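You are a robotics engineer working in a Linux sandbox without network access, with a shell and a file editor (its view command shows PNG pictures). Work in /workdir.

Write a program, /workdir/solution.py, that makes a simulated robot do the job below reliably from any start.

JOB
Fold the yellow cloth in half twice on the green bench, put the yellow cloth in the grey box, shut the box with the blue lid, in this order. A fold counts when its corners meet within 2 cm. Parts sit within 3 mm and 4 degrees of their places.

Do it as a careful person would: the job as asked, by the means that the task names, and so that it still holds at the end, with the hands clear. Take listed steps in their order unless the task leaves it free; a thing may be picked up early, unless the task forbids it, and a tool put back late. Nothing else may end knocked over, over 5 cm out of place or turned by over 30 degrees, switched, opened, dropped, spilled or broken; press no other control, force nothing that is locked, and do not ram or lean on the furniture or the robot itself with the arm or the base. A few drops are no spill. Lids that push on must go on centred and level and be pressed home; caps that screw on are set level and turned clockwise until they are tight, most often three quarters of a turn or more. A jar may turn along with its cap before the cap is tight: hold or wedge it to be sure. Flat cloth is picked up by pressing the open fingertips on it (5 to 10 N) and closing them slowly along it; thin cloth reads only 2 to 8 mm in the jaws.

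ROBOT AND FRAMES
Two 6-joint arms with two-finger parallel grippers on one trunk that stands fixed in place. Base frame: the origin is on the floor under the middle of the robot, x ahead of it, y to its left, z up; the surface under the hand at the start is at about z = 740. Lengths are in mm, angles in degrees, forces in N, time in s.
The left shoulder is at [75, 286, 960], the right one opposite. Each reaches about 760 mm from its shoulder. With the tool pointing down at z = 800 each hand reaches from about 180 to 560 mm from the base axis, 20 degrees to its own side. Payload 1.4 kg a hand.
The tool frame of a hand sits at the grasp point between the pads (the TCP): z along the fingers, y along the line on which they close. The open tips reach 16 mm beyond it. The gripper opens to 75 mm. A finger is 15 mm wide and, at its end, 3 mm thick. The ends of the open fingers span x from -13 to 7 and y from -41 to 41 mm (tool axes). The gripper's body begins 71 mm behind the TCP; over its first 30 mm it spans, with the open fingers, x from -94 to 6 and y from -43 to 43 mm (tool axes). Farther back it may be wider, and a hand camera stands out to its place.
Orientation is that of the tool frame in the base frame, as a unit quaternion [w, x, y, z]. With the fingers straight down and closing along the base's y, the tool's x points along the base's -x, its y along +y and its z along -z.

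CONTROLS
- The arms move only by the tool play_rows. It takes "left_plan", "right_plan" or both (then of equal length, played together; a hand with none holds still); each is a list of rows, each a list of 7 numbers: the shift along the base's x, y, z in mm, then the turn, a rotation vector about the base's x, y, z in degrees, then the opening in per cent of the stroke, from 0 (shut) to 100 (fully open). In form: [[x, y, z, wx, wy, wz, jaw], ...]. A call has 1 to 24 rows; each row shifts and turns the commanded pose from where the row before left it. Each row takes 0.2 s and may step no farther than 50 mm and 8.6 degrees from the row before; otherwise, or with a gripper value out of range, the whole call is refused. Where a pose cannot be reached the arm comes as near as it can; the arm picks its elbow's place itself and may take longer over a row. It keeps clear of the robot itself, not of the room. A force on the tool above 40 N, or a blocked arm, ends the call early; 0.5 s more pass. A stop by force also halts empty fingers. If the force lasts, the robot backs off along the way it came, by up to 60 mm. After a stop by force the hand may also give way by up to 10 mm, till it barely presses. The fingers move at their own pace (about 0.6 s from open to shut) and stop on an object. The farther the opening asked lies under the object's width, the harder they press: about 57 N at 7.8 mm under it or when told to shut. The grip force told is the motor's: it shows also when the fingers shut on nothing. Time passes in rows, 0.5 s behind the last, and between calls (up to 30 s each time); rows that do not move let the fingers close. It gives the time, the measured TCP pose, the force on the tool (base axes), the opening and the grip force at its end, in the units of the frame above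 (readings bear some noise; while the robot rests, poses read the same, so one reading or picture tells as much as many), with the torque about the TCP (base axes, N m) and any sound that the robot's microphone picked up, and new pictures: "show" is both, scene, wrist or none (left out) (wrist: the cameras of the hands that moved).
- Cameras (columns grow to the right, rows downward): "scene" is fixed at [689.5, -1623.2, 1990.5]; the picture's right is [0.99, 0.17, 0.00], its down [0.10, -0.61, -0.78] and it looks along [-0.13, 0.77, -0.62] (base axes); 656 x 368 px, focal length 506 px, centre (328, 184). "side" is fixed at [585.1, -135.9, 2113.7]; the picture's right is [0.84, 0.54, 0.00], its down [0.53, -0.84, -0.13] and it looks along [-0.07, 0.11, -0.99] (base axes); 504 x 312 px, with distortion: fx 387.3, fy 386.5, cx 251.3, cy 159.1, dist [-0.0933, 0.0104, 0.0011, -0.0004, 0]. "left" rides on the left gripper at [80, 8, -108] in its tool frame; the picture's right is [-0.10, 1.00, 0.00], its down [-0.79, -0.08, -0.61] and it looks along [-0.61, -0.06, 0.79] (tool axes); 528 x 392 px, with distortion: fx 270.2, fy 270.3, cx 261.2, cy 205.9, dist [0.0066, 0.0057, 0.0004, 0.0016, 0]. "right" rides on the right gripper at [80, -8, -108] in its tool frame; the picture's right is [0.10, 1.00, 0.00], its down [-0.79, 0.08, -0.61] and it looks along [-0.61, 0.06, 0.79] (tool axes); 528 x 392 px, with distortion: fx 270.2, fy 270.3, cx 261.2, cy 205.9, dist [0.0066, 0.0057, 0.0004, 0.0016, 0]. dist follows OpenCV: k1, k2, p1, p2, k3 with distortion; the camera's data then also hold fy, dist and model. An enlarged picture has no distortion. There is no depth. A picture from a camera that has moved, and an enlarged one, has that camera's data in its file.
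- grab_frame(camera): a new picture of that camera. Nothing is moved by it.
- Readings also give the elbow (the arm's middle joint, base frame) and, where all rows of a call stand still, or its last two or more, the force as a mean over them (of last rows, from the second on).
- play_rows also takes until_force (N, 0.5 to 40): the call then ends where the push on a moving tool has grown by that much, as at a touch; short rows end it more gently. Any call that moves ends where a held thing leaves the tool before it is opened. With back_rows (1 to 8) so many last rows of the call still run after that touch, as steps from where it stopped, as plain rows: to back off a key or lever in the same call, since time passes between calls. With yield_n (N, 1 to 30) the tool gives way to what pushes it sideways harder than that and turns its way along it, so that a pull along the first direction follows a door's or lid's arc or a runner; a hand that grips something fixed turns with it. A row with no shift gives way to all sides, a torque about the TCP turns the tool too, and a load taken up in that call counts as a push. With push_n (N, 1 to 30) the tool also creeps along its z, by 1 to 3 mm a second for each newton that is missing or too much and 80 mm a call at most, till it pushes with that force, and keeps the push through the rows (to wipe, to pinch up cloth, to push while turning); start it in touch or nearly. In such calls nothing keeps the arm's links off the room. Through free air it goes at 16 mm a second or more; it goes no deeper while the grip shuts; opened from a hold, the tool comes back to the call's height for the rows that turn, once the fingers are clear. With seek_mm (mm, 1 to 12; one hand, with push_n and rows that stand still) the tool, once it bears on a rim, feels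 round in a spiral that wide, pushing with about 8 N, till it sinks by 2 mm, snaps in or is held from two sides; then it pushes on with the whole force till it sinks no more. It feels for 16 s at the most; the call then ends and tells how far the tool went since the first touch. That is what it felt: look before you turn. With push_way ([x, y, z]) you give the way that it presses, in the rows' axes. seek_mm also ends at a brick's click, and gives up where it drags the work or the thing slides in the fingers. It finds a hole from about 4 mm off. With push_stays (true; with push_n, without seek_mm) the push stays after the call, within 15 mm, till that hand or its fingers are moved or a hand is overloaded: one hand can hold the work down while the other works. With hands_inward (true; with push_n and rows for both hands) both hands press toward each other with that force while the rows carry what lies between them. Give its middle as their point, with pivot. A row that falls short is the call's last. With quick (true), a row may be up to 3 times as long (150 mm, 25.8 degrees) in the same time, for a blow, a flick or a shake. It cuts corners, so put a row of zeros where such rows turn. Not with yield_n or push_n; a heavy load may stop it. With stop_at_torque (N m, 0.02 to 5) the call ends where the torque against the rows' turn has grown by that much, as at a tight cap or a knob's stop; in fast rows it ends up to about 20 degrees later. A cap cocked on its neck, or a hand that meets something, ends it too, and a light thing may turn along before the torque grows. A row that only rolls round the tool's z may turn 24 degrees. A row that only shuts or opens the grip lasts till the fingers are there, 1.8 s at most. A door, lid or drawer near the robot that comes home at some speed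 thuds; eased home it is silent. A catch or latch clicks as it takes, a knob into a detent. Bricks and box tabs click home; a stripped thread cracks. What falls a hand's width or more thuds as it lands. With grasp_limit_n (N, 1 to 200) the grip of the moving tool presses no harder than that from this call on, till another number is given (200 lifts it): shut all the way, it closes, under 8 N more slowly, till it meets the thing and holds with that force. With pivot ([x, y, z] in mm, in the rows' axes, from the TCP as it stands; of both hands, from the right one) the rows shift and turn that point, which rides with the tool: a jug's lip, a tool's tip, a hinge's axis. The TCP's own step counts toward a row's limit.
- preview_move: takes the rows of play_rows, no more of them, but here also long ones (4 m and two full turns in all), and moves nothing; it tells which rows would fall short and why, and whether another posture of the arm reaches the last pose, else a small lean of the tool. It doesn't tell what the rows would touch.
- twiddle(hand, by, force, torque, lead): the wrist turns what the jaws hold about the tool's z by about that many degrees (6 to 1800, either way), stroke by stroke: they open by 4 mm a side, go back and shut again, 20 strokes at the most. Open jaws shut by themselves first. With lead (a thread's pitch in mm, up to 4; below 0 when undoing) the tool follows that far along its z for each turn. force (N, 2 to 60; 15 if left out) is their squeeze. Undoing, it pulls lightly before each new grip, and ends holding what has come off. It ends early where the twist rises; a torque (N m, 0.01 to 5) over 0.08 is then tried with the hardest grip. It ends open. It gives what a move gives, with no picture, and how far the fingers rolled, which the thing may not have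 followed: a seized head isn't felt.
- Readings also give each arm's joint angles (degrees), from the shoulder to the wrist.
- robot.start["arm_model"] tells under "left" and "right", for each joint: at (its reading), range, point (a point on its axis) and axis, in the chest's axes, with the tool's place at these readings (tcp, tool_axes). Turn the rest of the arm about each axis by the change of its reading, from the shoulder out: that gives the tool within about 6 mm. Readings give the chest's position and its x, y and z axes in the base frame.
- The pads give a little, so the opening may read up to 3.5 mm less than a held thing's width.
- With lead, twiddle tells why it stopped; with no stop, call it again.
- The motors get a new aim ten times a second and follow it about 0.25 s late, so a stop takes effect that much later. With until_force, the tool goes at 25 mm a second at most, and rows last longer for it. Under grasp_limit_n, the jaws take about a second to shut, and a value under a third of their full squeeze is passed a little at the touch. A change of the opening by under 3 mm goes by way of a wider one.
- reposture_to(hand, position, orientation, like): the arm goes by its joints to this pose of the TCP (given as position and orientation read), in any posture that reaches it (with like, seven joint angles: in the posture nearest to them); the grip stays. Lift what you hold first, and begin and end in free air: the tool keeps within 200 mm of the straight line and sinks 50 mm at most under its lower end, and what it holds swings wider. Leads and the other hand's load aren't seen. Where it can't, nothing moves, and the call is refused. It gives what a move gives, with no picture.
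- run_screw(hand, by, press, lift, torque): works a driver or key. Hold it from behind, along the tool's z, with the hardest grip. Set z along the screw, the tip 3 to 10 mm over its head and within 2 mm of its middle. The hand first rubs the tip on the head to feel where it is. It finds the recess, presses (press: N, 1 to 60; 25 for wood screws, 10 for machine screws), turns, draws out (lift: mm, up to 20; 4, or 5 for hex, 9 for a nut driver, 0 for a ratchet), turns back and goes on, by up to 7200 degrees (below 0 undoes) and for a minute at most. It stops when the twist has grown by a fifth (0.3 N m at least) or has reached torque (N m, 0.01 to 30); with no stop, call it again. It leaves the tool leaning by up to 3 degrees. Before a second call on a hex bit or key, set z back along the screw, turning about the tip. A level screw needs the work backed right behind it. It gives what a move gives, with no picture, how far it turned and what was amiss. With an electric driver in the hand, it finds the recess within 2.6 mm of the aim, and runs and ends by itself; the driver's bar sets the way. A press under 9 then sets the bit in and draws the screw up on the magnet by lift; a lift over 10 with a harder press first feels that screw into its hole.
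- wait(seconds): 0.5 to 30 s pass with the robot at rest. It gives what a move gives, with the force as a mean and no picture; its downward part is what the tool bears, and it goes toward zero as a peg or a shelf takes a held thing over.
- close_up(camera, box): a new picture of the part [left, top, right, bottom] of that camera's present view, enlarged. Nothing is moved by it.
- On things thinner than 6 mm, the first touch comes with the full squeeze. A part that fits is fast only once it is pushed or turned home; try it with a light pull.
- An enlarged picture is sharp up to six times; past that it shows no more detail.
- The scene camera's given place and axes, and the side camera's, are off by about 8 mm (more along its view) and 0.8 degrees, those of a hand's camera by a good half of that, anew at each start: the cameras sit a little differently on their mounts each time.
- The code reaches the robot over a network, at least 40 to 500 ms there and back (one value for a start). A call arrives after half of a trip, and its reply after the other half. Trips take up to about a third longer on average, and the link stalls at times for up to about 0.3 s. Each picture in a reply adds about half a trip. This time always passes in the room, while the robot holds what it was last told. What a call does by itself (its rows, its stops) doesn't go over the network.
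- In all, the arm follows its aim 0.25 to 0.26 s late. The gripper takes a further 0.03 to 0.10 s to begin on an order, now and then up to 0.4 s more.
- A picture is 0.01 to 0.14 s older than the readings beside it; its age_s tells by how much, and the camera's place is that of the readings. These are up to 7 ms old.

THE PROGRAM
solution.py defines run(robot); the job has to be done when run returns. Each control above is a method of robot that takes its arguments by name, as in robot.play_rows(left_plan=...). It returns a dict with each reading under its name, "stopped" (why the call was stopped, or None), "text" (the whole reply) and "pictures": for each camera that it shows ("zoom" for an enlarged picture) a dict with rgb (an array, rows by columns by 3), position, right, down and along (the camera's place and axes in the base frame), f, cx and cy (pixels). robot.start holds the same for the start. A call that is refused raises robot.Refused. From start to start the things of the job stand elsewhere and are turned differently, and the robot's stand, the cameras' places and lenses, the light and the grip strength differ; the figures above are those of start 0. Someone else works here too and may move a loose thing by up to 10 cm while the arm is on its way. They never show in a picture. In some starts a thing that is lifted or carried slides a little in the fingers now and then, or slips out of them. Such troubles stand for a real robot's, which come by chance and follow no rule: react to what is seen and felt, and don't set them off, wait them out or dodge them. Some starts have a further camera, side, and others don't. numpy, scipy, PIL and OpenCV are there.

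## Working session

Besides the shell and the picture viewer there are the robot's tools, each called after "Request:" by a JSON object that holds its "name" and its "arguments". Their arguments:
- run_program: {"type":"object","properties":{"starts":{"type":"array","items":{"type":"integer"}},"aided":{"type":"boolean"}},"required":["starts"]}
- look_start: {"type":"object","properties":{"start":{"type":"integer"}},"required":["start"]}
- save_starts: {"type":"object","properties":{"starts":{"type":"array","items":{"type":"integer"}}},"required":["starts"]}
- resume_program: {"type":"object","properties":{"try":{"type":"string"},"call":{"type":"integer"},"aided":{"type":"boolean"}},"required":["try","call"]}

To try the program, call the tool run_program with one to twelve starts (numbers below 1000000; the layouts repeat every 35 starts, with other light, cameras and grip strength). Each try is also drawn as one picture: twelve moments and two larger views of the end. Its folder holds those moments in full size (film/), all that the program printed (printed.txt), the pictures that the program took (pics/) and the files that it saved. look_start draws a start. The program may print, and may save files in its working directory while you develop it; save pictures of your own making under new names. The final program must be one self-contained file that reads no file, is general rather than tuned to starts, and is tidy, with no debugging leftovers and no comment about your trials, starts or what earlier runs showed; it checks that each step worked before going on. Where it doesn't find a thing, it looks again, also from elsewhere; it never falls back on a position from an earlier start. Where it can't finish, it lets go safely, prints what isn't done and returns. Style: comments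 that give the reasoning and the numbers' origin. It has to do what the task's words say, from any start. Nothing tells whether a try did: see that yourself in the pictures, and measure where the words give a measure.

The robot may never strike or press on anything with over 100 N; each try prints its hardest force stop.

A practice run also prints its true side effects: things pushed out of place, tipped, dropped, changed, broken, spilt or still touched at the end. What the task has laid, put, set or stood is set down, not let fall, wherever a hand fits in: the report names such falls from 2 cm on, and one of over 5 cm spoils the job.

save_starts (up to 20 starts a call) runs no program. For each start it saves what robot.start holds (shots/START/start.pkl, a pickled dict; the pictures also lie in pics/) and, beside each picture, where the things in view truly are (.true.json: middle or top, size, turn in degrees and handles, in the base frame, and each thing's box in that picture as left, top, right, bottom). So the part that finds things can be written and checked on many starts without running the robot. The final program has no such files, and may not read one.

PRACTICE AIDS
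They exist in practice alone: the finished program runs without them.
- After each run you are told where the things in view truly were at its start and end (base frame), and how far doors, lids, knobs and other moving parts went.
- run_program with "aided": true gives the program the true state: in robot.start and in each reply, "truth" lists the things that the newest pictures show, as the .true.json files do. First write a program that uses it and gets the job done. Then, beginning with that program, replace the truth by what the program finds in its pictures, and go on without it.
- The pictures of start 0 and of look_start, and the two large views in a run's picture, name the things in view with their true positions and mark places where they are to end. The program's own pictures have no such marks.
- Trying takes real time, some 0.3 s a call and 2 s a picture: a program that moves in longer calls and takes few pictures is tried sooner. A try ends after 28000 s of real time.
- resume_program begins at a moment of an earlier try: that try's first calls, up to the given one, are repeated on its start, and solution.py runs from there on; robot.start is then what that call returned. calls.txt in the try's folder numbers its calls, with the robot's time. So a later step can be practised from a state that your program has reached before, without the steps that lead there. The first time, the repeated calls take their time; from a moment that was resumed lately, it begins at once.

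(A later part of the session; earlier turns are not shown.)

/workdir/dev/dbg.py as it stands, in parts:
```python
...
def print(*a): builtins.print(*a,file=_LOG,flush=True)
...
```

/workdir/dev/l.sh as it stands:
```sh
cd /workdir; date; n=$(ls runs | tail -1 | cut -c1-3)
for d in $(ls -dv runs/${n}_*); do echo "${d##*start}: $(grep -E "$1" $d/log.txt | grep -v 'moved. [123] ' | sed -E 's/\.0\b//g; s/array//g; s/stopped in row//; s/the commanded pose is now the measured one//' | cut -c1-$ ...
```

Request:
{"name": "run_program", "arguments": {"starts": [0,2,3,9,12,13,14,15,19,20,21,24], "aided": true}}

```text
start 0: the program ran to its end; ended at 279 s after 135 calls; force stops 0; side effects: none; picture: runs/065_start0/film.png
truly, at the start (base frame, mm): yellow cloth middle [379.0, -26.0, 741.0]; green bench top [549.0, 0.0, 740.0], turned -90.0 degrees; box top [400.0, -320.0, 744.0], turned -90.0 degrees; blue lid middle [392.0, 344.0, 758.0], turned -119.0 degrees; grey box middle [400.0, -320.0, 762.0], turned -90.0 degrees
truly, at the end (base frame, mm): yellow cloth middle [438.0, 7.0, 747.0]; green bench top [549.0, 0.0, 740.0], turned -90.0 degrees; box top [400.0, -320.0, 744.0], turned -90.0 degrees; blue lid middle [392.0, 344.0, 758.0], turned -119.0 degrees; grey box middle [400.0, -320.0, 762.0], turned -90.0 degrees

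start 2: the program ran to its end; ended at 226 s after 119 calls; force stops 0; side effects: none; picture: runs/065_start2/film.png
truly, at the start (base frame, mm): yellow cloth middle [447.0, -26.0, 741.0]; green bench top [549.0, -50.0, 740.0], turned -90.0 degrees; box top [400.0, -370.0, 744.0], turned -90.0 degrees; blue lid middle [412.0, 326.0, 758.0], turned -103.0 degrees; grey box middle [400.0, -370.0, 762.0], turned -90.0 degrees
truly, at the end (base frame, mm): yellow cloth middle [444.0, -26.0, 746.0]; green bench top [549.0, -50.0, 740.0], turned -90.0 degrees; box top [400.0, -370.0, 744.0], turned -90.0 degrees; blue lid middle [412.0, 326.0, 758.0], turned -103.0 degrees; grey box middle [400.0, -370.0, 762.0], turned -90.0 degrees

start 3: the program ran to its end; ended at 154 s after 97 calls; force stops 0; side effects: none; picture: runs/065_start3/film.png
truly, at the start (base frame, mm): yellow cloth middle [392.0, 21.0, 741.0]; green bench top [549.0, 0.0, 740.0], turned -90.0 degrees; box top [400.0, -320.0, 744.0], turned -90.0 degrees; blue lid middle [432.0, 356.0, 758.0], turned 54.0 degrees; grey box middle [400.0, -320.0, 762.0], turned -90.0 degrees
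truly, at the end (base frame, mm): yellow cloth middle [448.0, -12.0, 764.0]; green bench top [549.0, 0.0, 740.0], turned -90.0 degrees; box top [400.0, -320.0, 744.0], turned -90.0 degrees; blue lid middle [432.0, 356.0, 758.0], turned 54.0 degrees; grey box middle [400.0, -320.0, 762.0], turned -90.0 degrees

start 9: the program ran to its end; ended at 216 s after 118 calls; force stops 0; side effects: none; picture: runs/065_start9/film.png
truly, at the start (base frame, mm): yellow cloth middle [396.0, -46.0, 741.0]; green bench top [549.0, 0.0, 740.0], turned -90.0 degrees; box top [400.0, -320.0, 744.0], turned -90.0 degrees; blue lid middle [459.0, 301.0, 758.0], turned -161.0 degrees; grey box middle [400.0, -320.0, 762.0], turned -90.0 degrees
truly, at the end (base frame, mm): yellow cloth middle [406.0, 20.0, 747.0]; green bench top [549.0, 0.0, 740.0], turned -90.0 degrees; box top [400.0, -320.0, 744.0], turned -90.0 degrees; blue lid middle [459.0, 301.0, 758.0], turned -161.0 degrees; grey box middle [400.0, -320.0, 762.0], turned -90.0 degrees

start 12: the program ran to its end; ended at 226 s after 121 calls; force stops 0; side effects: none; picture: runs/065_start12/film.png
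truly, at the start (base frame, mm): yellow cloth middle [458.0, -19.0, 741.0]; green bench top [599.0, 0.0, 740.0], turned -90.0 degrees; box top [450.0, -320.0, 744.0], turned -90.0 degrees; blue lid middle [472.0, 371.0, 758.0], turned 111.0 degrees; grey box middle [450.0, -320.0, 762.0], turned -90.0 degrees
truly, at the end (base frame, mm): yellow cloth middle [457.0, 1.0, 746.0]; green bench top [599.0, 0.0, 740.0], turned -90.0 degrees; box top [450.0, -320.0, 744.0], turned -90.0 degrees; blue lid middle [472.0, 371.0, 758.0], turned 111.0 degrees; grey box middle [450.0, -320.0, 762.0], turned -90.0 degrees

start 13: the program ran to its end; ended at 258 s after 125 calls; force stops 0; side effects: none; picture: runs/065_start13/film.png
truly, at the start (base frame, mm): yellow cloth middle [426.0, -17.0, 741.0]; green bench top [599.0, 0.0, 740.0], turned -90.0 degrees; box top [450.0, -320.0, 744.0], turned -90.0 degrees; blue lid middle [504.0, 355.0, 758.0], turned 124.0 degrees; grey box middle [450.0, -320.0, 762.0], turned -90.0 degrees
truly, at the end (base frame, mm): yellow cloth middle [425.0, 14.0, 748.0]; green bench top [599.0, 0.0, 740.0], turned -90.0 degrees; box top [450.0, -320.0, 744.0], turned -90.0 degrees; blue lid middle [504.0, 355.0, 758.0], turned 124.0 degrees; grey box middle [450.0, -320.0, 762.0], turned -90.0 degrees

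start 14: the program ran to its end; ended at 216 s after 114 calls; force stops 0; side effects: none; picture: runs/065_start14/film.png
truly, at the start (base frame, mm): yellow cloth middle [416.0, -40.0, 741.0]; green bench top [549.0, -50.0, 740.0], turned -90.0 degrees; box top [400.0, -370.0, 744.0], turned -90.0 degrees; blue lid middle [440.0, 389.0, 758.0], turned -97.0 degrees; grey box middle [400.0, -370.0, 762.0], turned -90.0 degrees
truly, at the end (base frame, mm): yellow cloth middle [457.0, -11.0, 747.0]; green bench top [549.0, -50.0, 740.0], turned -90.0 degrees; box top [400.0, -370.0, 744.0], turned -90.0 degrees; blue lid middle [440.0, 389.0, 758.0], turned -97.0 degrees; grey box middle [400.0, -370.0, 762.0], turned -90.0 degrees

start 15: the program ran to its end; ended at 255 s after 121 calls; force stops 0; side effects: none; picture: runs/065_start15/film.png
truly, at the start (base frame, mm): yellow cloth middle [434.0, -15.0, 741.0]; green bench top [599.0, 0.0, 740.0], turned -90.0 degrees; box top [450.0, -320.0, 744.0], turned -90.0 degrees; blue lid middle [448.0, 346.0, 758.0], turned -45.0 degrees; grey box middle [450.0, -320.0, 762.0], turned -90.0 degrees
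truly, at the end (base frame, mm): yellow cloth middle [410.0, 26.0, 746.0]; green bench top [599.0, 0.0, 740.0], turned -90.0 degrees; box top [450.0, -320.0, 744.0], turned -90.0 degrees; blue lid middle [448.0, 346.0, 758.0], turned -45.0 degrees; grey box middle [450.0, -320.0, 762.0], turned -90.0 degrees

start 19: the program ran to its end; ended at 231 s after 117 calls; force stops 0; side effects: none; picture: runs/065_start19/film.png
truly, at the start (base frame, mm): yellow cloth middle [464.0, -10.0, 741.0]; green bench top [649.0, -50.0, 740.0], turned -90.0 degrees; box top [500.0, -370.0, 744.0], turned -90.0 degrees; blue lid middle [498.0, 382.0, 758.0], turned -126.0 degrees; grey box middle [500.0, -370.0, 762.0], turned -90.0 degrees
truly, at the end (base frame, mm): yellow cloth middle [455.0, -24.0, 749.0]; green bench top [649.0, -50.0, 740.0], turned -90.0 degrees; box top [500.0, -370.0, 744.0], turned -90.0 degrees; blue lid middle [498.0, 382.0, 758.0], turned -126.0 degrees; grey box middle [500.0, -370.0, 762.0], turned -90.0 degrees

start 20: the program ran to its end; ended at 146 s after 81 calls; force stops 3, the hardest at 40 N; side effects: gc cloth is still touched; picture: runs/065_start20/film.png
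truly, at the start (base frame, mm): yellow cloth middle [449.0, 33.0, 741.0]; green bench top [549.0, 0.0, 740.0], turned -90.0 degrees; box top [400.0, -320.0, 744.0], turned -90.0 degrees; blue lid middle [538.0, 372.0, 758.0], turned 163.0 degrees; grey box middle [400.0, -320.0, 762.0], turned -90.0 degrees
truly, at the end (base frame, mm): yellow cloth middle [400.0, 14.0, 749.0]; green bench top [549.0, 0.0, 740.0], turned -90.0 degrees; box top [400.0, -320.0, 744.0], turned -90.0 degrees; blue lid middle [538.0, 372.0, 758.0], turned 163.0 degrees; grey box middle [400.0, -320.0, 762.0], turned -90.0 degrees

start 21: the program ran to its end; ended at 232 s after 114 calls; force stops 0; side effects: none; picture: runs/065_start21/film.png
truly, at the start (base frame, mm): yellow cloth middle [493.0, -42.0, 741.0]; green bench top [599.0, 0.0, 740.0], turned -90.0 degrees; box top [450.0, -320.0, 744.0], turned -90.0 degrees; blue lid middle [443.0, 329.0, 758.0], turned 66.0 degrees; grey box middle [450.0, -320.0, 762.0], turned -90.0 degrees
truly, at the end (base frame, mm): yellow cloth middle [415.0, -12.0, 746.0]; green bench top [599.0, 0.0, 740.0], turned -90.0 degrees; box top [450.0, -320.0, 744.0], turned -90.0 degrees; blue lid middle [443.0, 329.0, 758.0], turned 66.0 degrees; grey box middle [450.0, -320.0, 762.0], turned -90.0 degrees

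start 24: the program ran to its end; ended at 261 s after 115 calls; force stops 0; side effects: none; picture: runs/065_start24/film.png
truly, at the start (base frame, mm): yellow cloth middle [454.0, -19.0, 741.0]; green bench top [599.0, 0.0, 740.0], turned -90.0 degrees; box top [450.0, -320.0, 744.0], turned -90.0 degrees; blue lid middle [629.0, 313.0, 758.0], turned -155.0 degrees; grey box middle [450.0, -320.0, 762.0], turned -90.0 degrees
truly, at the end (base frame, mm): yellow cloth middle [408.0, 13.0, 747.0]; green bench top [599.0, 0.0, 740.0], turned -90.0 degrees; box top [450.0, -320.0, 744.0], turned -90.0 degrees; blue lid middle [629.0, 313.0, 758.0], turned -155.0 degrees; grey box middle [450.0, -320.0, 762.0], turned -90.0 degrees
```

```bash
cd /workdir && W=90 bash dev/l.sh 'TROUBLE|extents|regrip |Error|STOPPED.*force'; for d in runs/065_*; do echo $d $(ls $d/o_* 2>/dev/null | wc -l); done
cat > dev/om.py <<'E'
import sys,glob,cv2,numpy as np,json,re
run=sys.argv[1]; rows=[]
for d in sorted(glob.glob(f'/workdir/runs/{run}_*'),key=lambda s:int(s.split('start')[1])):
    fs=sorted(glob.glob(d+'/o_*.png'),key=lambda s:int(re.findall(r'o_(\d+)',s)[0]))
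    if not fs: continue
    ims=[cv2.resize(cv2.imread(f),(176,176),interpolation=cv2.INTER_AREA) for f in fs][:9]
    cv2.putText(ims[0],d.split('start')[1],(2,14),0,.5,(255,255,255),1)
    ims+= [np.zeros((176,176,3),np.uint8)]*(9-len(ims)); rows.append(np.hstack(ims))
cv2.imwrite('/workdir/dev/m.png',np.vstack(rows))
E
python3 dev/om.py 065
```

```text
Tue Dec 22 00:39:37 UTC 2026
0: extents [[132, 144], [134, None]] 1.8 6.3|TROUBLE the fingers did not get both layers|extents [[129, 142], [130, 144]] 2.3 6.8|regrip [123, 119] 3.6 2.1|
2: extents [[139, 133], [134, None]] 3.1 2.3|regrip [125, 120] 4.6 1.7|
3: extents [[138, 133], [131, 138]] 5 5.4|regrip [138, 130] 42 1.8|TROUBLE a move was cut short|TROUBLE the cloth has been moved|TROUBLE the cloth has been moved|
9: extents [[137, 134], [130, None]] 3.1 2|regrip [126, 121] 4.2 2|
12: extents [[134, 132], [131, None]] 2.5 1.9|regrip [136, 120] 3 1.9|
13: extents [[136, 133], [131, 135]] 4.4 2|regrip [138, 122] 3 2|
14: extents [[134, 130], [134, None]] 2.5 5.7|regrip [136, 120] 4.3 1.8|
15: extents [[136, 132], [131, 134]] 2.9 1.8|regrip [124, 119] 4.3 1.8|
19: extents [[131, 130], [134, None]] 2.1 6.5|regrip [127, 118] 3.2 1.8|
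20: extents [[137, 132], [133, None]] 5.1 4.7|regrip [127, 112] 5.1 1.8|TROUBLE a move was cut short|STOPPED 139.3 ['left hand short: row 2 (row 2: the arm would meet the other arm; short by |STOPPED 142.4 ['left hand short: row 3 (row 3: the arm would meet the other arm; short by |STOPPED 145.5 ['left hand short: row 2 (row 2: the arm would meet the other arm; short by |TROUBLE crash Trouble('the cloth is not to be seen') ['run:1465', 'inspect:761']|
21: extents [[136, 132], [131, None]] 2.8 2.3|regrip [127, 122] 4.4 1.7|
24: extents [[134, 131], [131, 129]] 2.4 1.9|regrip [135, 120] 3.4 1.9|
runs/065_start0 9
runs/065_start12 9
runs/065_start13 9
runs/065_start14 9
runs/065_start15 9
runs/065_start19 9
runs/065_start2 9
runs/065_start20 1
runs/065_start21 9
runs/065_start24 9
runs/065_start3 0
runs/065_start9 9
```

View /workdir/dev/m.png

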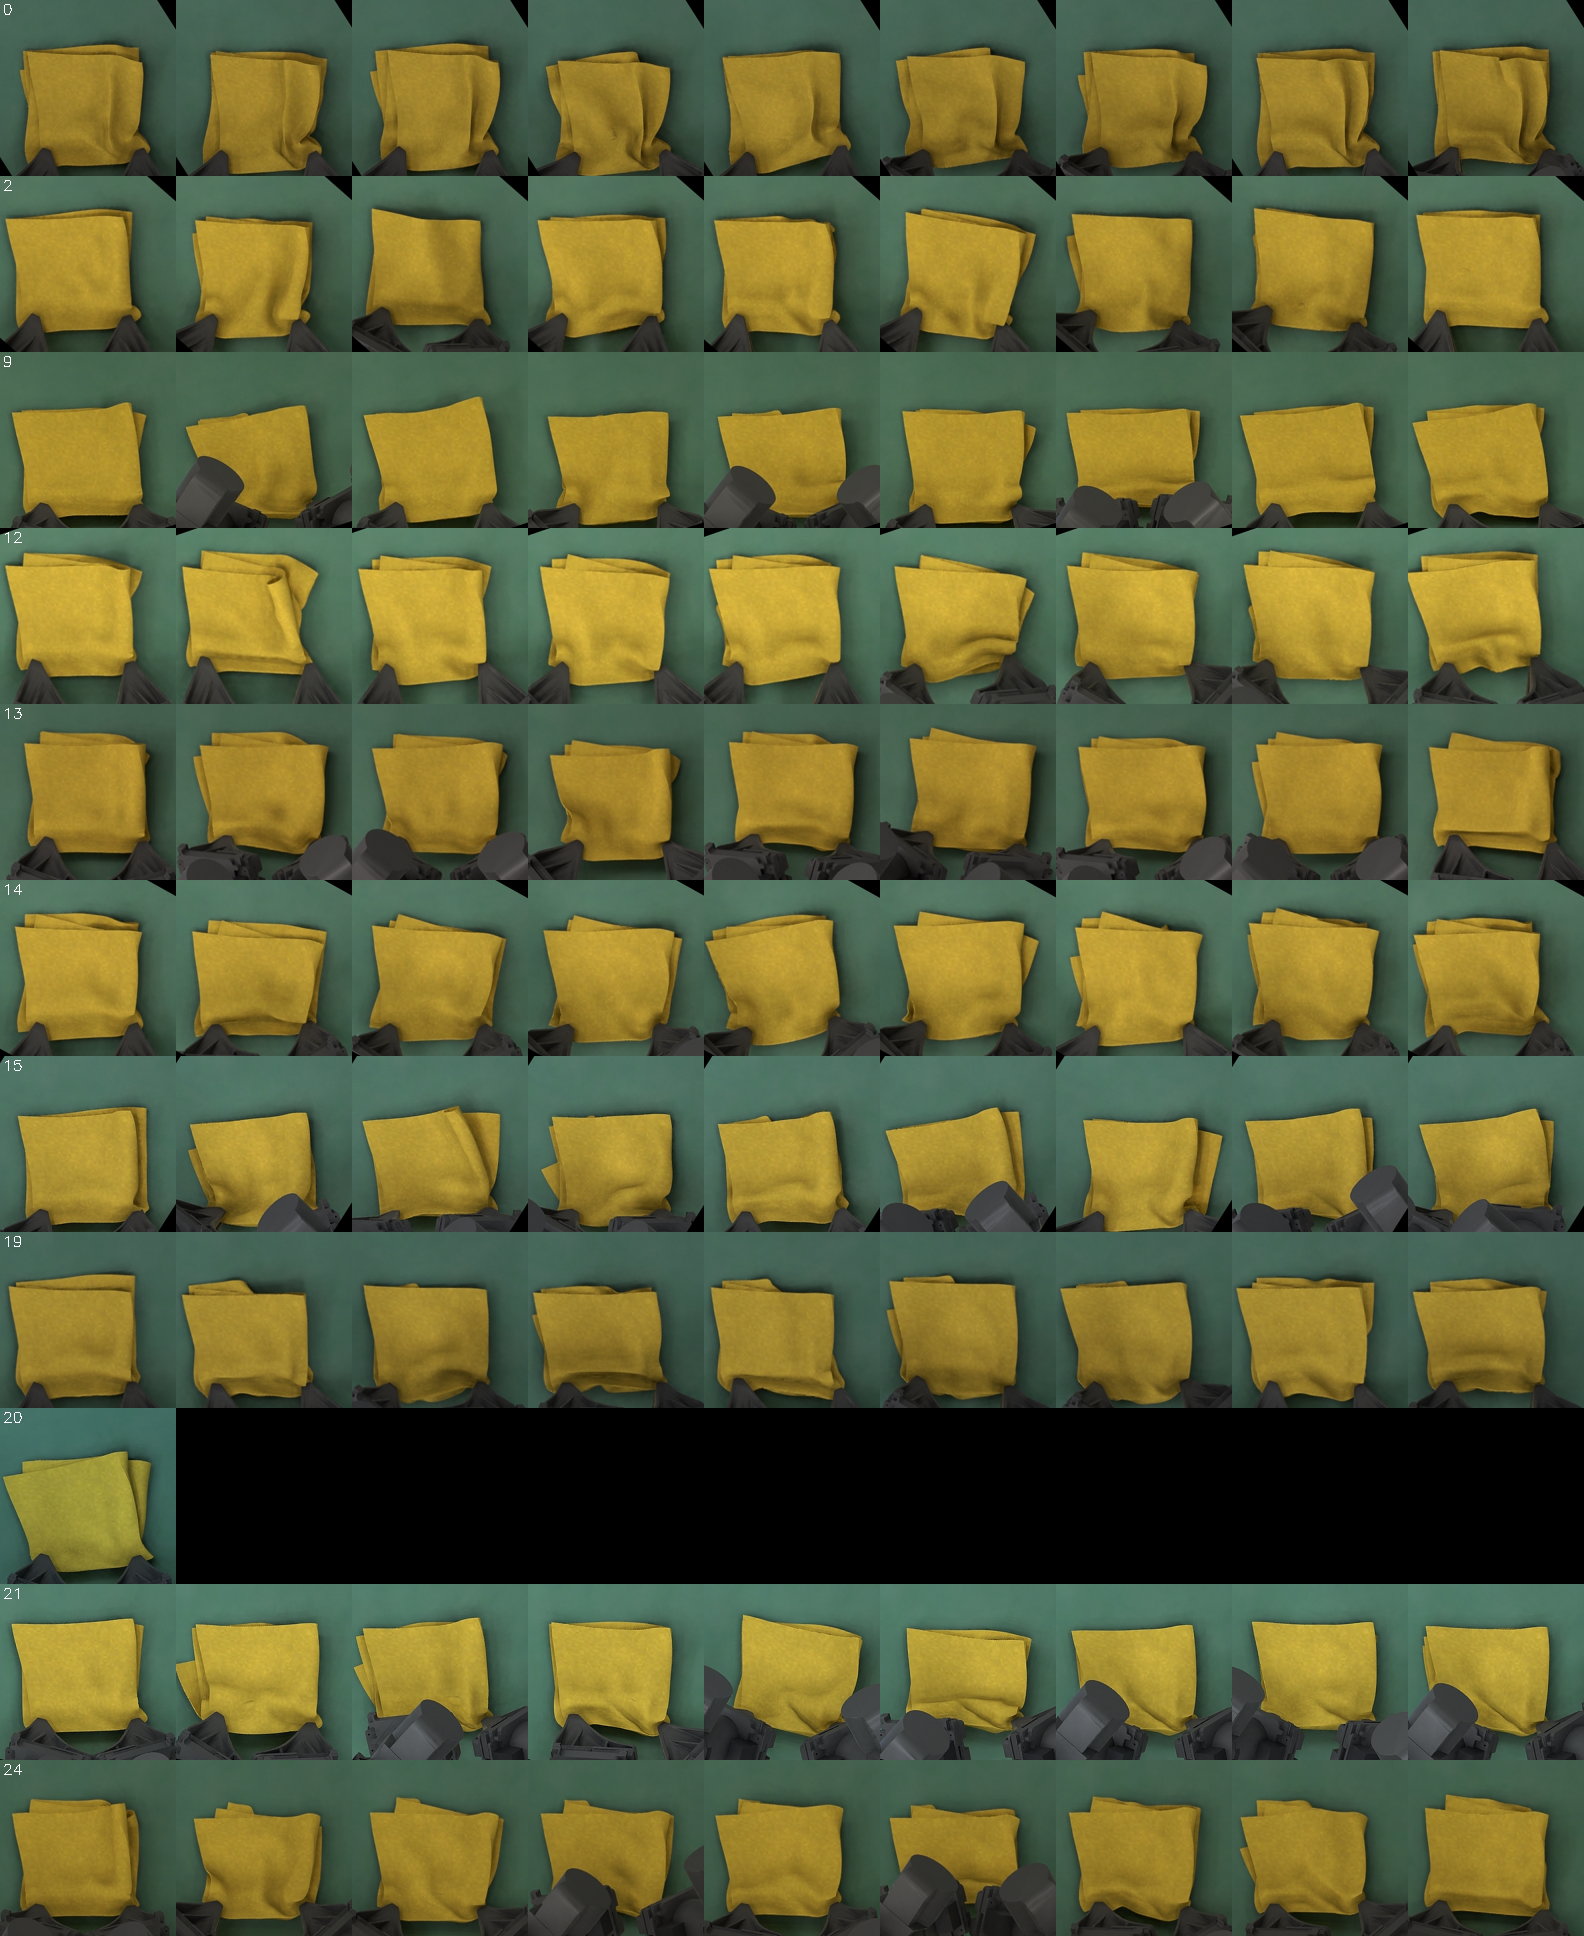

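```bash
cd /workdir && cat > dev/reg.py <<'E'
import sys,glob,cv2,numpy as np,json,re
np.set_printoptions(precision=1,suppress=True,linewidth=200)
R=[]
for run in sys.argv[1:]:
  for d in sorted(glob.glob(f'/workdir/runs/{run}_*'),key=lambda s:int(s.split('start')[1])):
    for l in open(d+'/log.txt'):
        if not l.startswith('RELAY'): continue
        n,v,wl,wr=json.loads(l[6:]); im=cv2.imread(f'{d}/o_{n}.png'); h=cv2.cvtColor(cv2.GaussianBlur(im,(0,0),1),cv2.COLOR_BGR2HSV).astype(int)
        y=(h[...,0]*2>30)&(h[...,0]*2<85)&(h[...,1]>130)
        rows=np.nonzero(y.sum(1)>150)[0]; top=rows.min()
        band=y[top+16:top+60]; cols=np.nonzero(band.any(0))[0]
        Wf=(cols.max()-cols.min())/2
        mid=y[top+150:top+190]; c2=np.nonzero(mid.any(0))[0]
        flare=(c2.min()-cols.min())/2
        R.append((d,n,v,Wf,flare,(cols.max()-c2.max())/2,(c2.max()-c2.min())/2))
ds=sorted(set(r[0] for r in R)); ks=list(next(r[2] for r in R if r[2]))
for d in ds: print(d[-8:],[(r[3]) for r in R if r[0]==d])
S=[r for r in R if r[2]]
X=np.array([[ (1 if r[2][k]==max(q[2][k] for q in S) else -1)/2 for k in ks]+[r[0]==d for d in ds] for r in S],float)
for j,name in((3,'Wf'),(4,'flare'),(5,'rflare'),(6,'Wmid')):
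    y=np.array([r[j] for r in S]); b=np.linalg.lstsq(X,y,rcond=None)[0]; res=y-X@b; s=np.sqrt((res**2).sum()/(len(y)-np.linalg.matrix_rank(X))); se=s*np.sqrt(np.diag(np.linalg.pinv(X.T@X)))
    print(name,'mean',y.mean().round(1),'base',np.mean([r[j] for r in R if not r[2]]).round(1),'s',s.round(1),' '.join(f'{k}:{b[i]:.1f}{"*" if abs(b[i])>2*se[i] else ""}' for i,k in enumerate(ks)),'se',se[0].round(1))
E
python3 dev/reg.py 065; grep -B12 -A6 "TROUBLE a move" runs/065_start3/log.txt | cut -c1-260; grep -B4 -A2 "TROUBLE a move" runs/065_start20/log.txt | cut -c1-300
```

```text
5_start0 [np.float64(153.5), np.float64(144.5), np.float64(155.5), np.float64(155.5), np.float64(147.5), np.float64(161.0), np.float64(155.0), np.float64(147.5), np.float64(145.5)]
_start12 [np.float64(170.0), np.float64(168.5), np.float64(164.5), np.float64(161.0), np.float64(162.5), np.float64(168.5), np.float64(163.0), np.float64(162.5), np.float64(161.5)]
_start13 [np.float64(157.0), np.float64(167.0), np.float64(168.0), np.float64(162.0), np.float64(160.0), np.float64(157.0), np.float64(158.0), np.float64(161.5), np.float64(164.5)]
_start14 [np.float64(157.0), np.float64(166.5), np.float64(165.0), np.float64(172.0), np.float64(158.5), np.float64(179.5), np.float64(158.0), np.float64(163.5), np.float64(157.0)]
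_start15 [np.float64(159.0), np.float64(150.0), np.float64(170.5), np.float64(153.5), np.float64(148.0), np.float64(169.0), np.float64(171.0), np.float64(159.5), np.float64(166.5)]
_start19 [np.float64(156.5), np.float64(154.5), np.float64(154.5), np.float64(157.0), np.float64(152.0), np.float64(156.0), np.float64(159.5), np.float64(170.5), np.float64(165.5)]
5_start2 [np.float64(157.5), np.float64(149.0), np.float64(136.5), np.float64(159.5), np.float64(150.0), np.float64(162.0), np.float64(157.0), np.float64(151.5), np.float64(154.0)]
_start20 [np.float64(182.5)]
_start21 [np.float64(162.5), np.float64(158.5), np.float64(160.5), np.float64(153.5), np.float64(150.5), np.float64(154.0), np.float64(153.0), np.float64(154.0), np.float64(158.0)]
_start24 [np.float64(157.0), np.float64(159.5), np.float64(165.5), np.float64(164.5), np.float64(158.5), np.float64(161.5), np.float64(163.5), np.float64(157.5), np.float64(153.5)]
5_start9 [np.float64(167.0), np.float64(155.5), np.float64(158.5), np.float64(151.0), np.float64(157.5), np.float64(165.5), np.float64(166.5), np.float64(167.0), np.float64(164.5)]
Wf mean 159.1 base 161.8 s 5.0 diag:-6.1* slope:-3.4* slope0:1.9 slope2:-1.8 lean2:0.8 lean0:1.2 low:-0.5 drag:0.6 skim:0.2 speed:-1.0 slack:0.9 twist:-1.5 twistl:-0.5 tiltl:0.3 tiltr:3.5* askew:0.7 se 1.3
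flare mean 11.1 base 11.9 s 9.2 diag:0.8 slope:1.4 slope0:1.0 slope2:-4.7 lean2:-4.9* lean0:-1.4 low:5.3* drag:3.4 skim:3.9 speed:-2.7 slack:-2.3 twist:4.7 twistl:-0.0 tiltl:-0.7 tiltr:4.9 askew:3.2 se 2.5
rflare mean 3.0 base 3.4 s 5.1 diag:-6.8* slope:1.6 slope0:1.5 slope2:2.3 lean2:1.4 lean0:-2.3 low:-1.4 drag:-0.4 skim:0.5 speed:-0.1 slack:0.3 twist:0.0 twistl:-1.0 tiltl:0.3 tiltr:1.2 askew:-0.2 se 1.4
Wmid mean 145.1 base 146.5 s 8.6 diag:-0.1 slope:-6.4* slope0:-0.6 slope2:0.5 lean2:4.3 lean0:4.9* low:-4.4* drag:-2.4 skim:-4.1 speed:1.8 slack:2.9 twist:-6.3* twistl:0.5 tiltl:0.8 tiltr:-2.6 askew:-2.3 se 2.3
CHECKPOINT s1 call 43
settled l 75.4 [354.3  72.  767.3] err [ 1.6 -0.7  1.1] [-0.3 -0.5 -0.1] F [ 1.1 -0.3 -0.2] w 37.8
settled r 75.4 [463.8 -40.  765.6] err [-0.8  0.6 -0.6] [0.  0.1 0.1] F [ 5.3  2.1 -0.2] w 37.7
edge again left 3.77
edge again right 3.75
settled l 78.5 [362.1  63.1 750.2] err [-0.3  0.2 -0. ] [0.1 0.  0.1] F [-2.1  0.6 -0.4] w 37.8
extents [[138.0, 133.0], [131.0, 138.0]] 5.0 5.4
  [moved] 55 91.7 yellow cloth [414.0, 13.0, 744.0] 
settled l 101.3 [380.6  54.4 746.7] err [-0.1 -1.3  0.5] [-0.3  0.1 -0.2] F [-1.5 -0.5  2.1] w 54.3
regrip [138.0, 130.0] 42.0 1.8
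  [moved] 61 108.2 yellow cloth [444.0, -17.0, 790.0] 
STOPPED 108.2 ['stopped in row 12 (left hand): the held thing left the tool; the commanded pose is now the measured one'] [0.0, 1.9]
TROUBLE a move was cut short
  [moved] 62 111.1 yellow cloth [447.0, -13.0, 771.0] 
spot box 0.13 (array([248. , 452. , 785.2]), 6.000000000000001)
spot lid 0.28 (array([436. , 352. , 749.2]), -36.0)
inspect [[349.0, -49.0], [469.0, -116.0], [531.0, 1.0], [439.0, 72.0]] [136.5 132.4 115.7 150.7]
spot box 0.18 (array([256. , 424. , 785.2]), 0.0)
spot lid 0.15 (array([440. , 348. , 749.2]), -36.0)
carry l 134.2 [507.7  30.  892.8] err [-3.4  1.1  0.3] [ 0.2  0.  -0.4] F [-2.9  0.1 -0.7] w 4.5
carry r 134.2 [541.  -78.  881.4] err [0.4 3.2 3.9] [ 4.3 -9.4  0.1] F [-8.8 -2.4 -1.5] w 1.8
  [moved] 72 138.0 yellow cloth [398.0, 15.0, 750.0] 
STOPPED 138.0 ["left hand short: row 15 (row 15: the arm would meet the robot's body; short by 6.0 mm and 0.0 degrees)"] [4.5, 1.8]
TROUBLE a move was cut short
STOPPED 139.3 ['left hand short: row 2 (row 2: the arm would meet the other arm; short by 5.0 mm and 1.0 degrees)', 'stopped in row 3 (right hand): the force on the tool passed its limit at 40 N (the readings are from afte'] [75.2, 63.0]
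spot box 0.28 (array([ 404. , -224. ,  785.3]), 0.0)/workdir/dev/reg.py:21: RuntimeWarning: invalid value encountered in sqrt
  y=np.array([r[j] for r in S]); b=np.linalg.lstsq(X,y,rcond=None)[0]; res=y-X@b; s=np.sqrt((res**2).sum()/(len(y)-np.linalg.matrix_rank(X))); se=s*np.sqrt(np.diag(np.linalg.pinv(X.T@X)))
```

```bash
cd /workdir && cat > dev/om2.py <<'E'
import sys,glob,cv2,numpy as np,json,re
run=sys.argv[1]; cond=sys.argv[2]; ims=[]
for d in sorted(glob.glob(f'/workdir/runs/{run}_*'),key=lambda s:int(s.split('start')[1])):
    for l in open(d+'/log.txt'):
        if not l.startswith('RELAY'): continue
        n,v,wl,wr=json.loads(l[6:])
        if not v and cond!='base': continue
        if cond=='base' and v: continue
        if cond!='base' and not eval(cond,{},v): continue
        im=cv2.imread(f'{d}/o_{n}.png')[40:300]
        im=np.clip(im.astype(np.float32)*2.6-1.6*cv2.GaussianBlur(im,(0,0),3),0,255).astype(np.uint8)
        im=cv2.resize(im,None,fx=.72,fy=.72,interpolation=cv2.INTER_AREA)
        cv2.putText(im,d.split('start')[1]+'/'+str(n)+' '+' '.join(f'{v.get(k,"")}' for k in sys.argv[3:]),(2,12),0,.42,(255,255,255),1); ims.append(im)
while len(ims)%5: ims.append(ims[0]*0)
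cv2.imwrite('/workdir/dev/m.png',np.vstack([np.hstack(ims[i:i+5]) for i in range(0,len(ims),5)]))
E
python3 dev/om2.py 065 'diag>0' slope tiltr low lean2 drag skim speed askew slope0
```

```text
(no output)
```

View /workdir/dev/m.png

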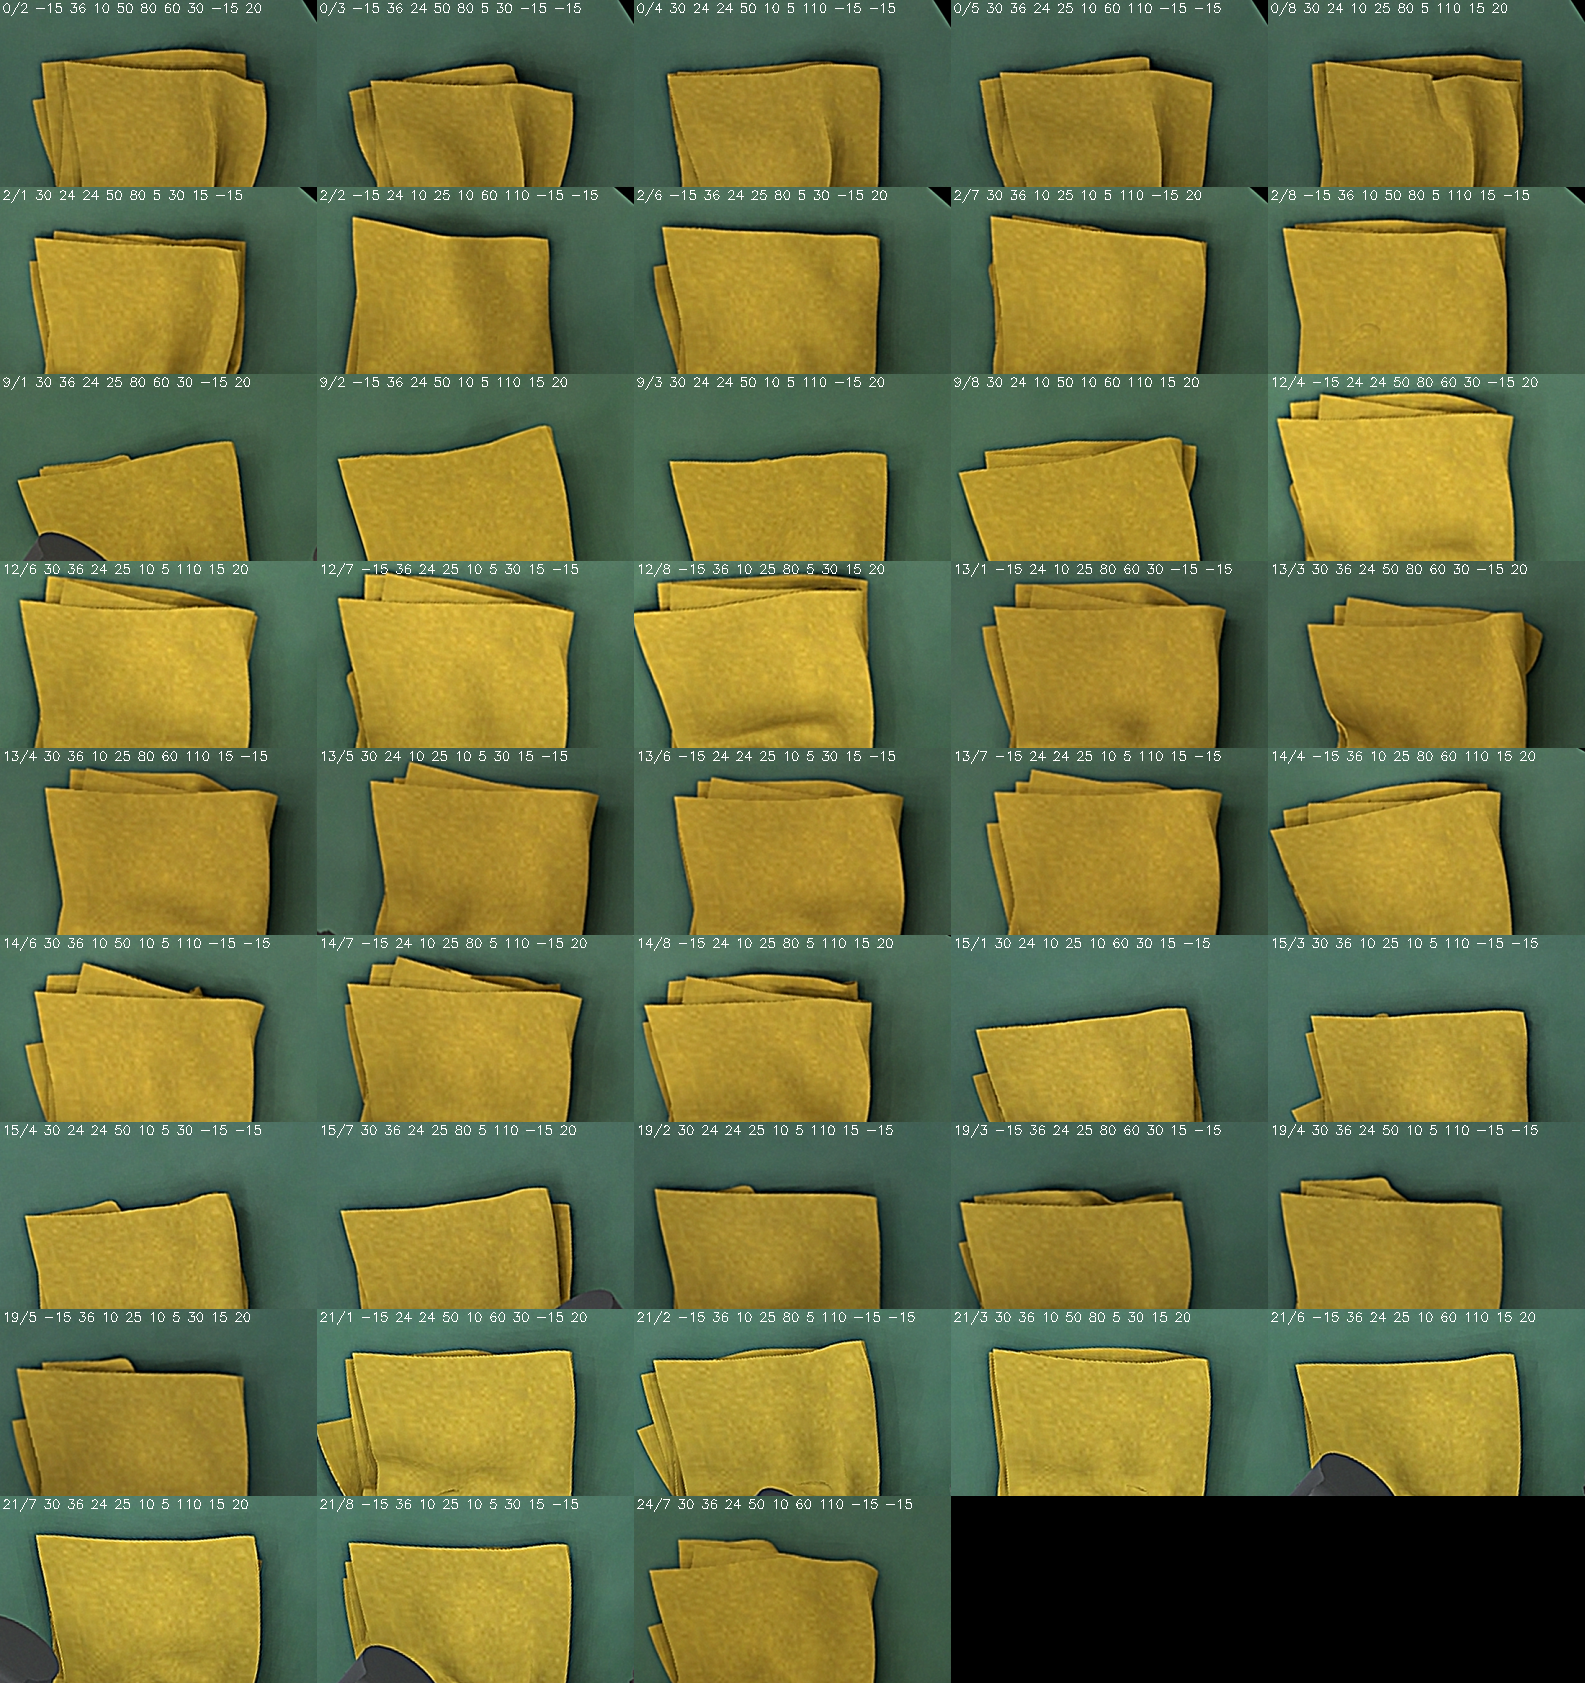

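```bash
cd /workdir && cat > dev/om3.py <<'E'
import sys,glob,cv2,numpy as np,json,re
ims=[]
for d in sorted(glob.glob(f'/workdir/runs/{sys.argv[1]}_*'),key=lambda s:int(s.split('start')[1])):
    fs=glob.glob(d+'/o_0.png')
    if not fs: continue
    im=cv2.imread(fs[0])[50:420,:400]
    im=np.clip(im.astype(np.float32)*3-2*cv2.GaussianBlur(im,(0,0),3),0,255).astype(np.uint8)
    t=[l for l in open(d+'/log.txt') if l.startswith('regrip')][-1].strip()
    cv2.putText(im,d.split('start')[1]+' '+t[7:],(2,12),0,.5,(255,255,255),1); ims.append(im)
while len(ims)%4: ims.append(ims[0]*0)
cv2.imwrite('/workdir/dev/m.png',np.vstack([np.hstack(ims[i:i+4]) for i in range(0,len(ims),4)]))
E
python3 dev/om3.py 065; cat dev/ev.py
```

```text
import sys,glob,cv2,numpy as np,os
runs=sorted(os.listdir('/workdir/runs')); n=sys.argv[1] if len(sys.argv)>1 and sys.argv[1]!='-' else runs[-1][:3]
ds=sorted(glob.glob(f'/workdir/runs/{n}_*'),key=lambda d:int(d.split('start')[-1]))
if len(sys.argv)>2: ds=ds[int(sys.argv[2]):int(sys.argv[3])]
ims=[]
for d in ds:
    if os.path.exists(d+'/ev.png'):
        im=cv2.imread(d+'/ev.png'); im=cv2.resize(im,None,fx=float(os.environ.get("S",.7)),fy=float(os.environ.get("S",.7)),interpolation=cv2.INTER_AREA); cv2.putText(im,d.split('start')[-1],(3,20),0,0.7,(255,255,255),2); ims.append(im)
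W=max(i.shape[1] for i in ims); ims=[np.pad(i,((0,3),(0,W+4-i.shape[1]),(0,0))) for i in ims]
c=max(1,1750//W)
while len(ims)%c: ims.append(ims[0]*0)
cv2.imwrite('/workdir/dev/m.png',np.vstack([np.hstack(ims[k:k+c]) for k in range(0,len(ims),c)]))
```

View /workdir/dev/m.png

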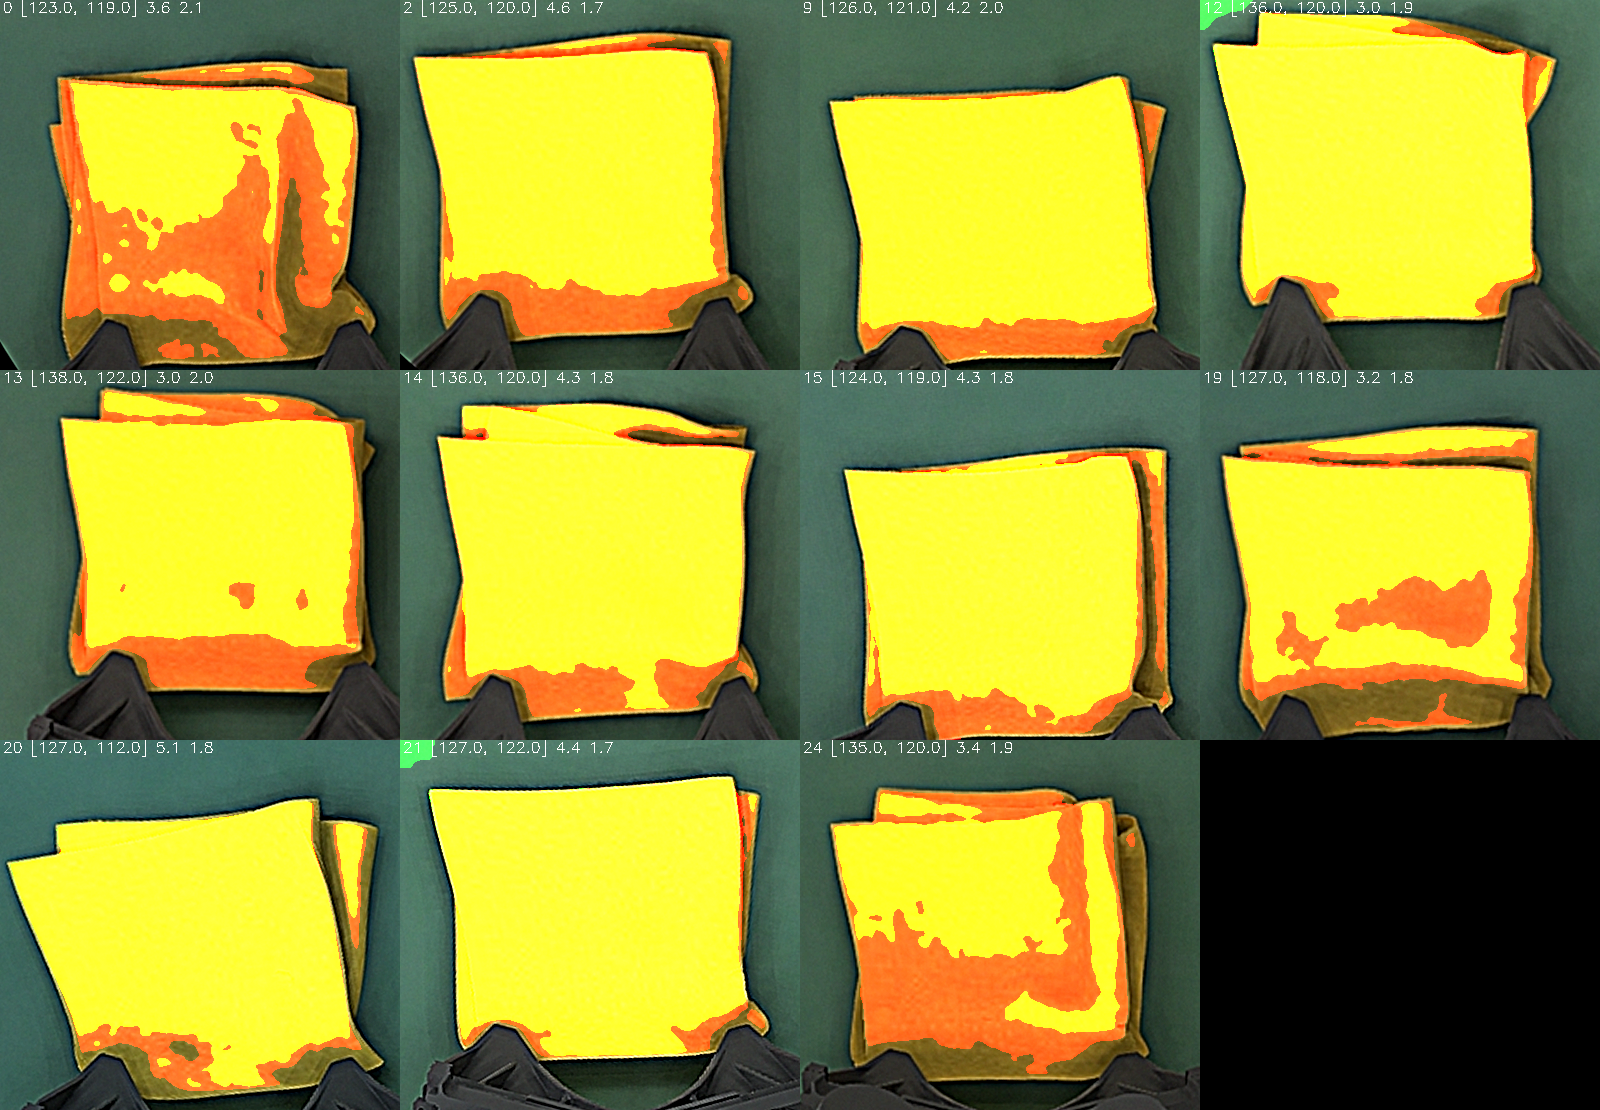

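```bash
cd /workdir && sed -i 's/im.astype(np.float32)\*3-2\*cv2/im.astype(np.float32)*3-2.*cv2/' dev/om3.py && python3 dev/om3.py 065
```

```text
(no output)
```

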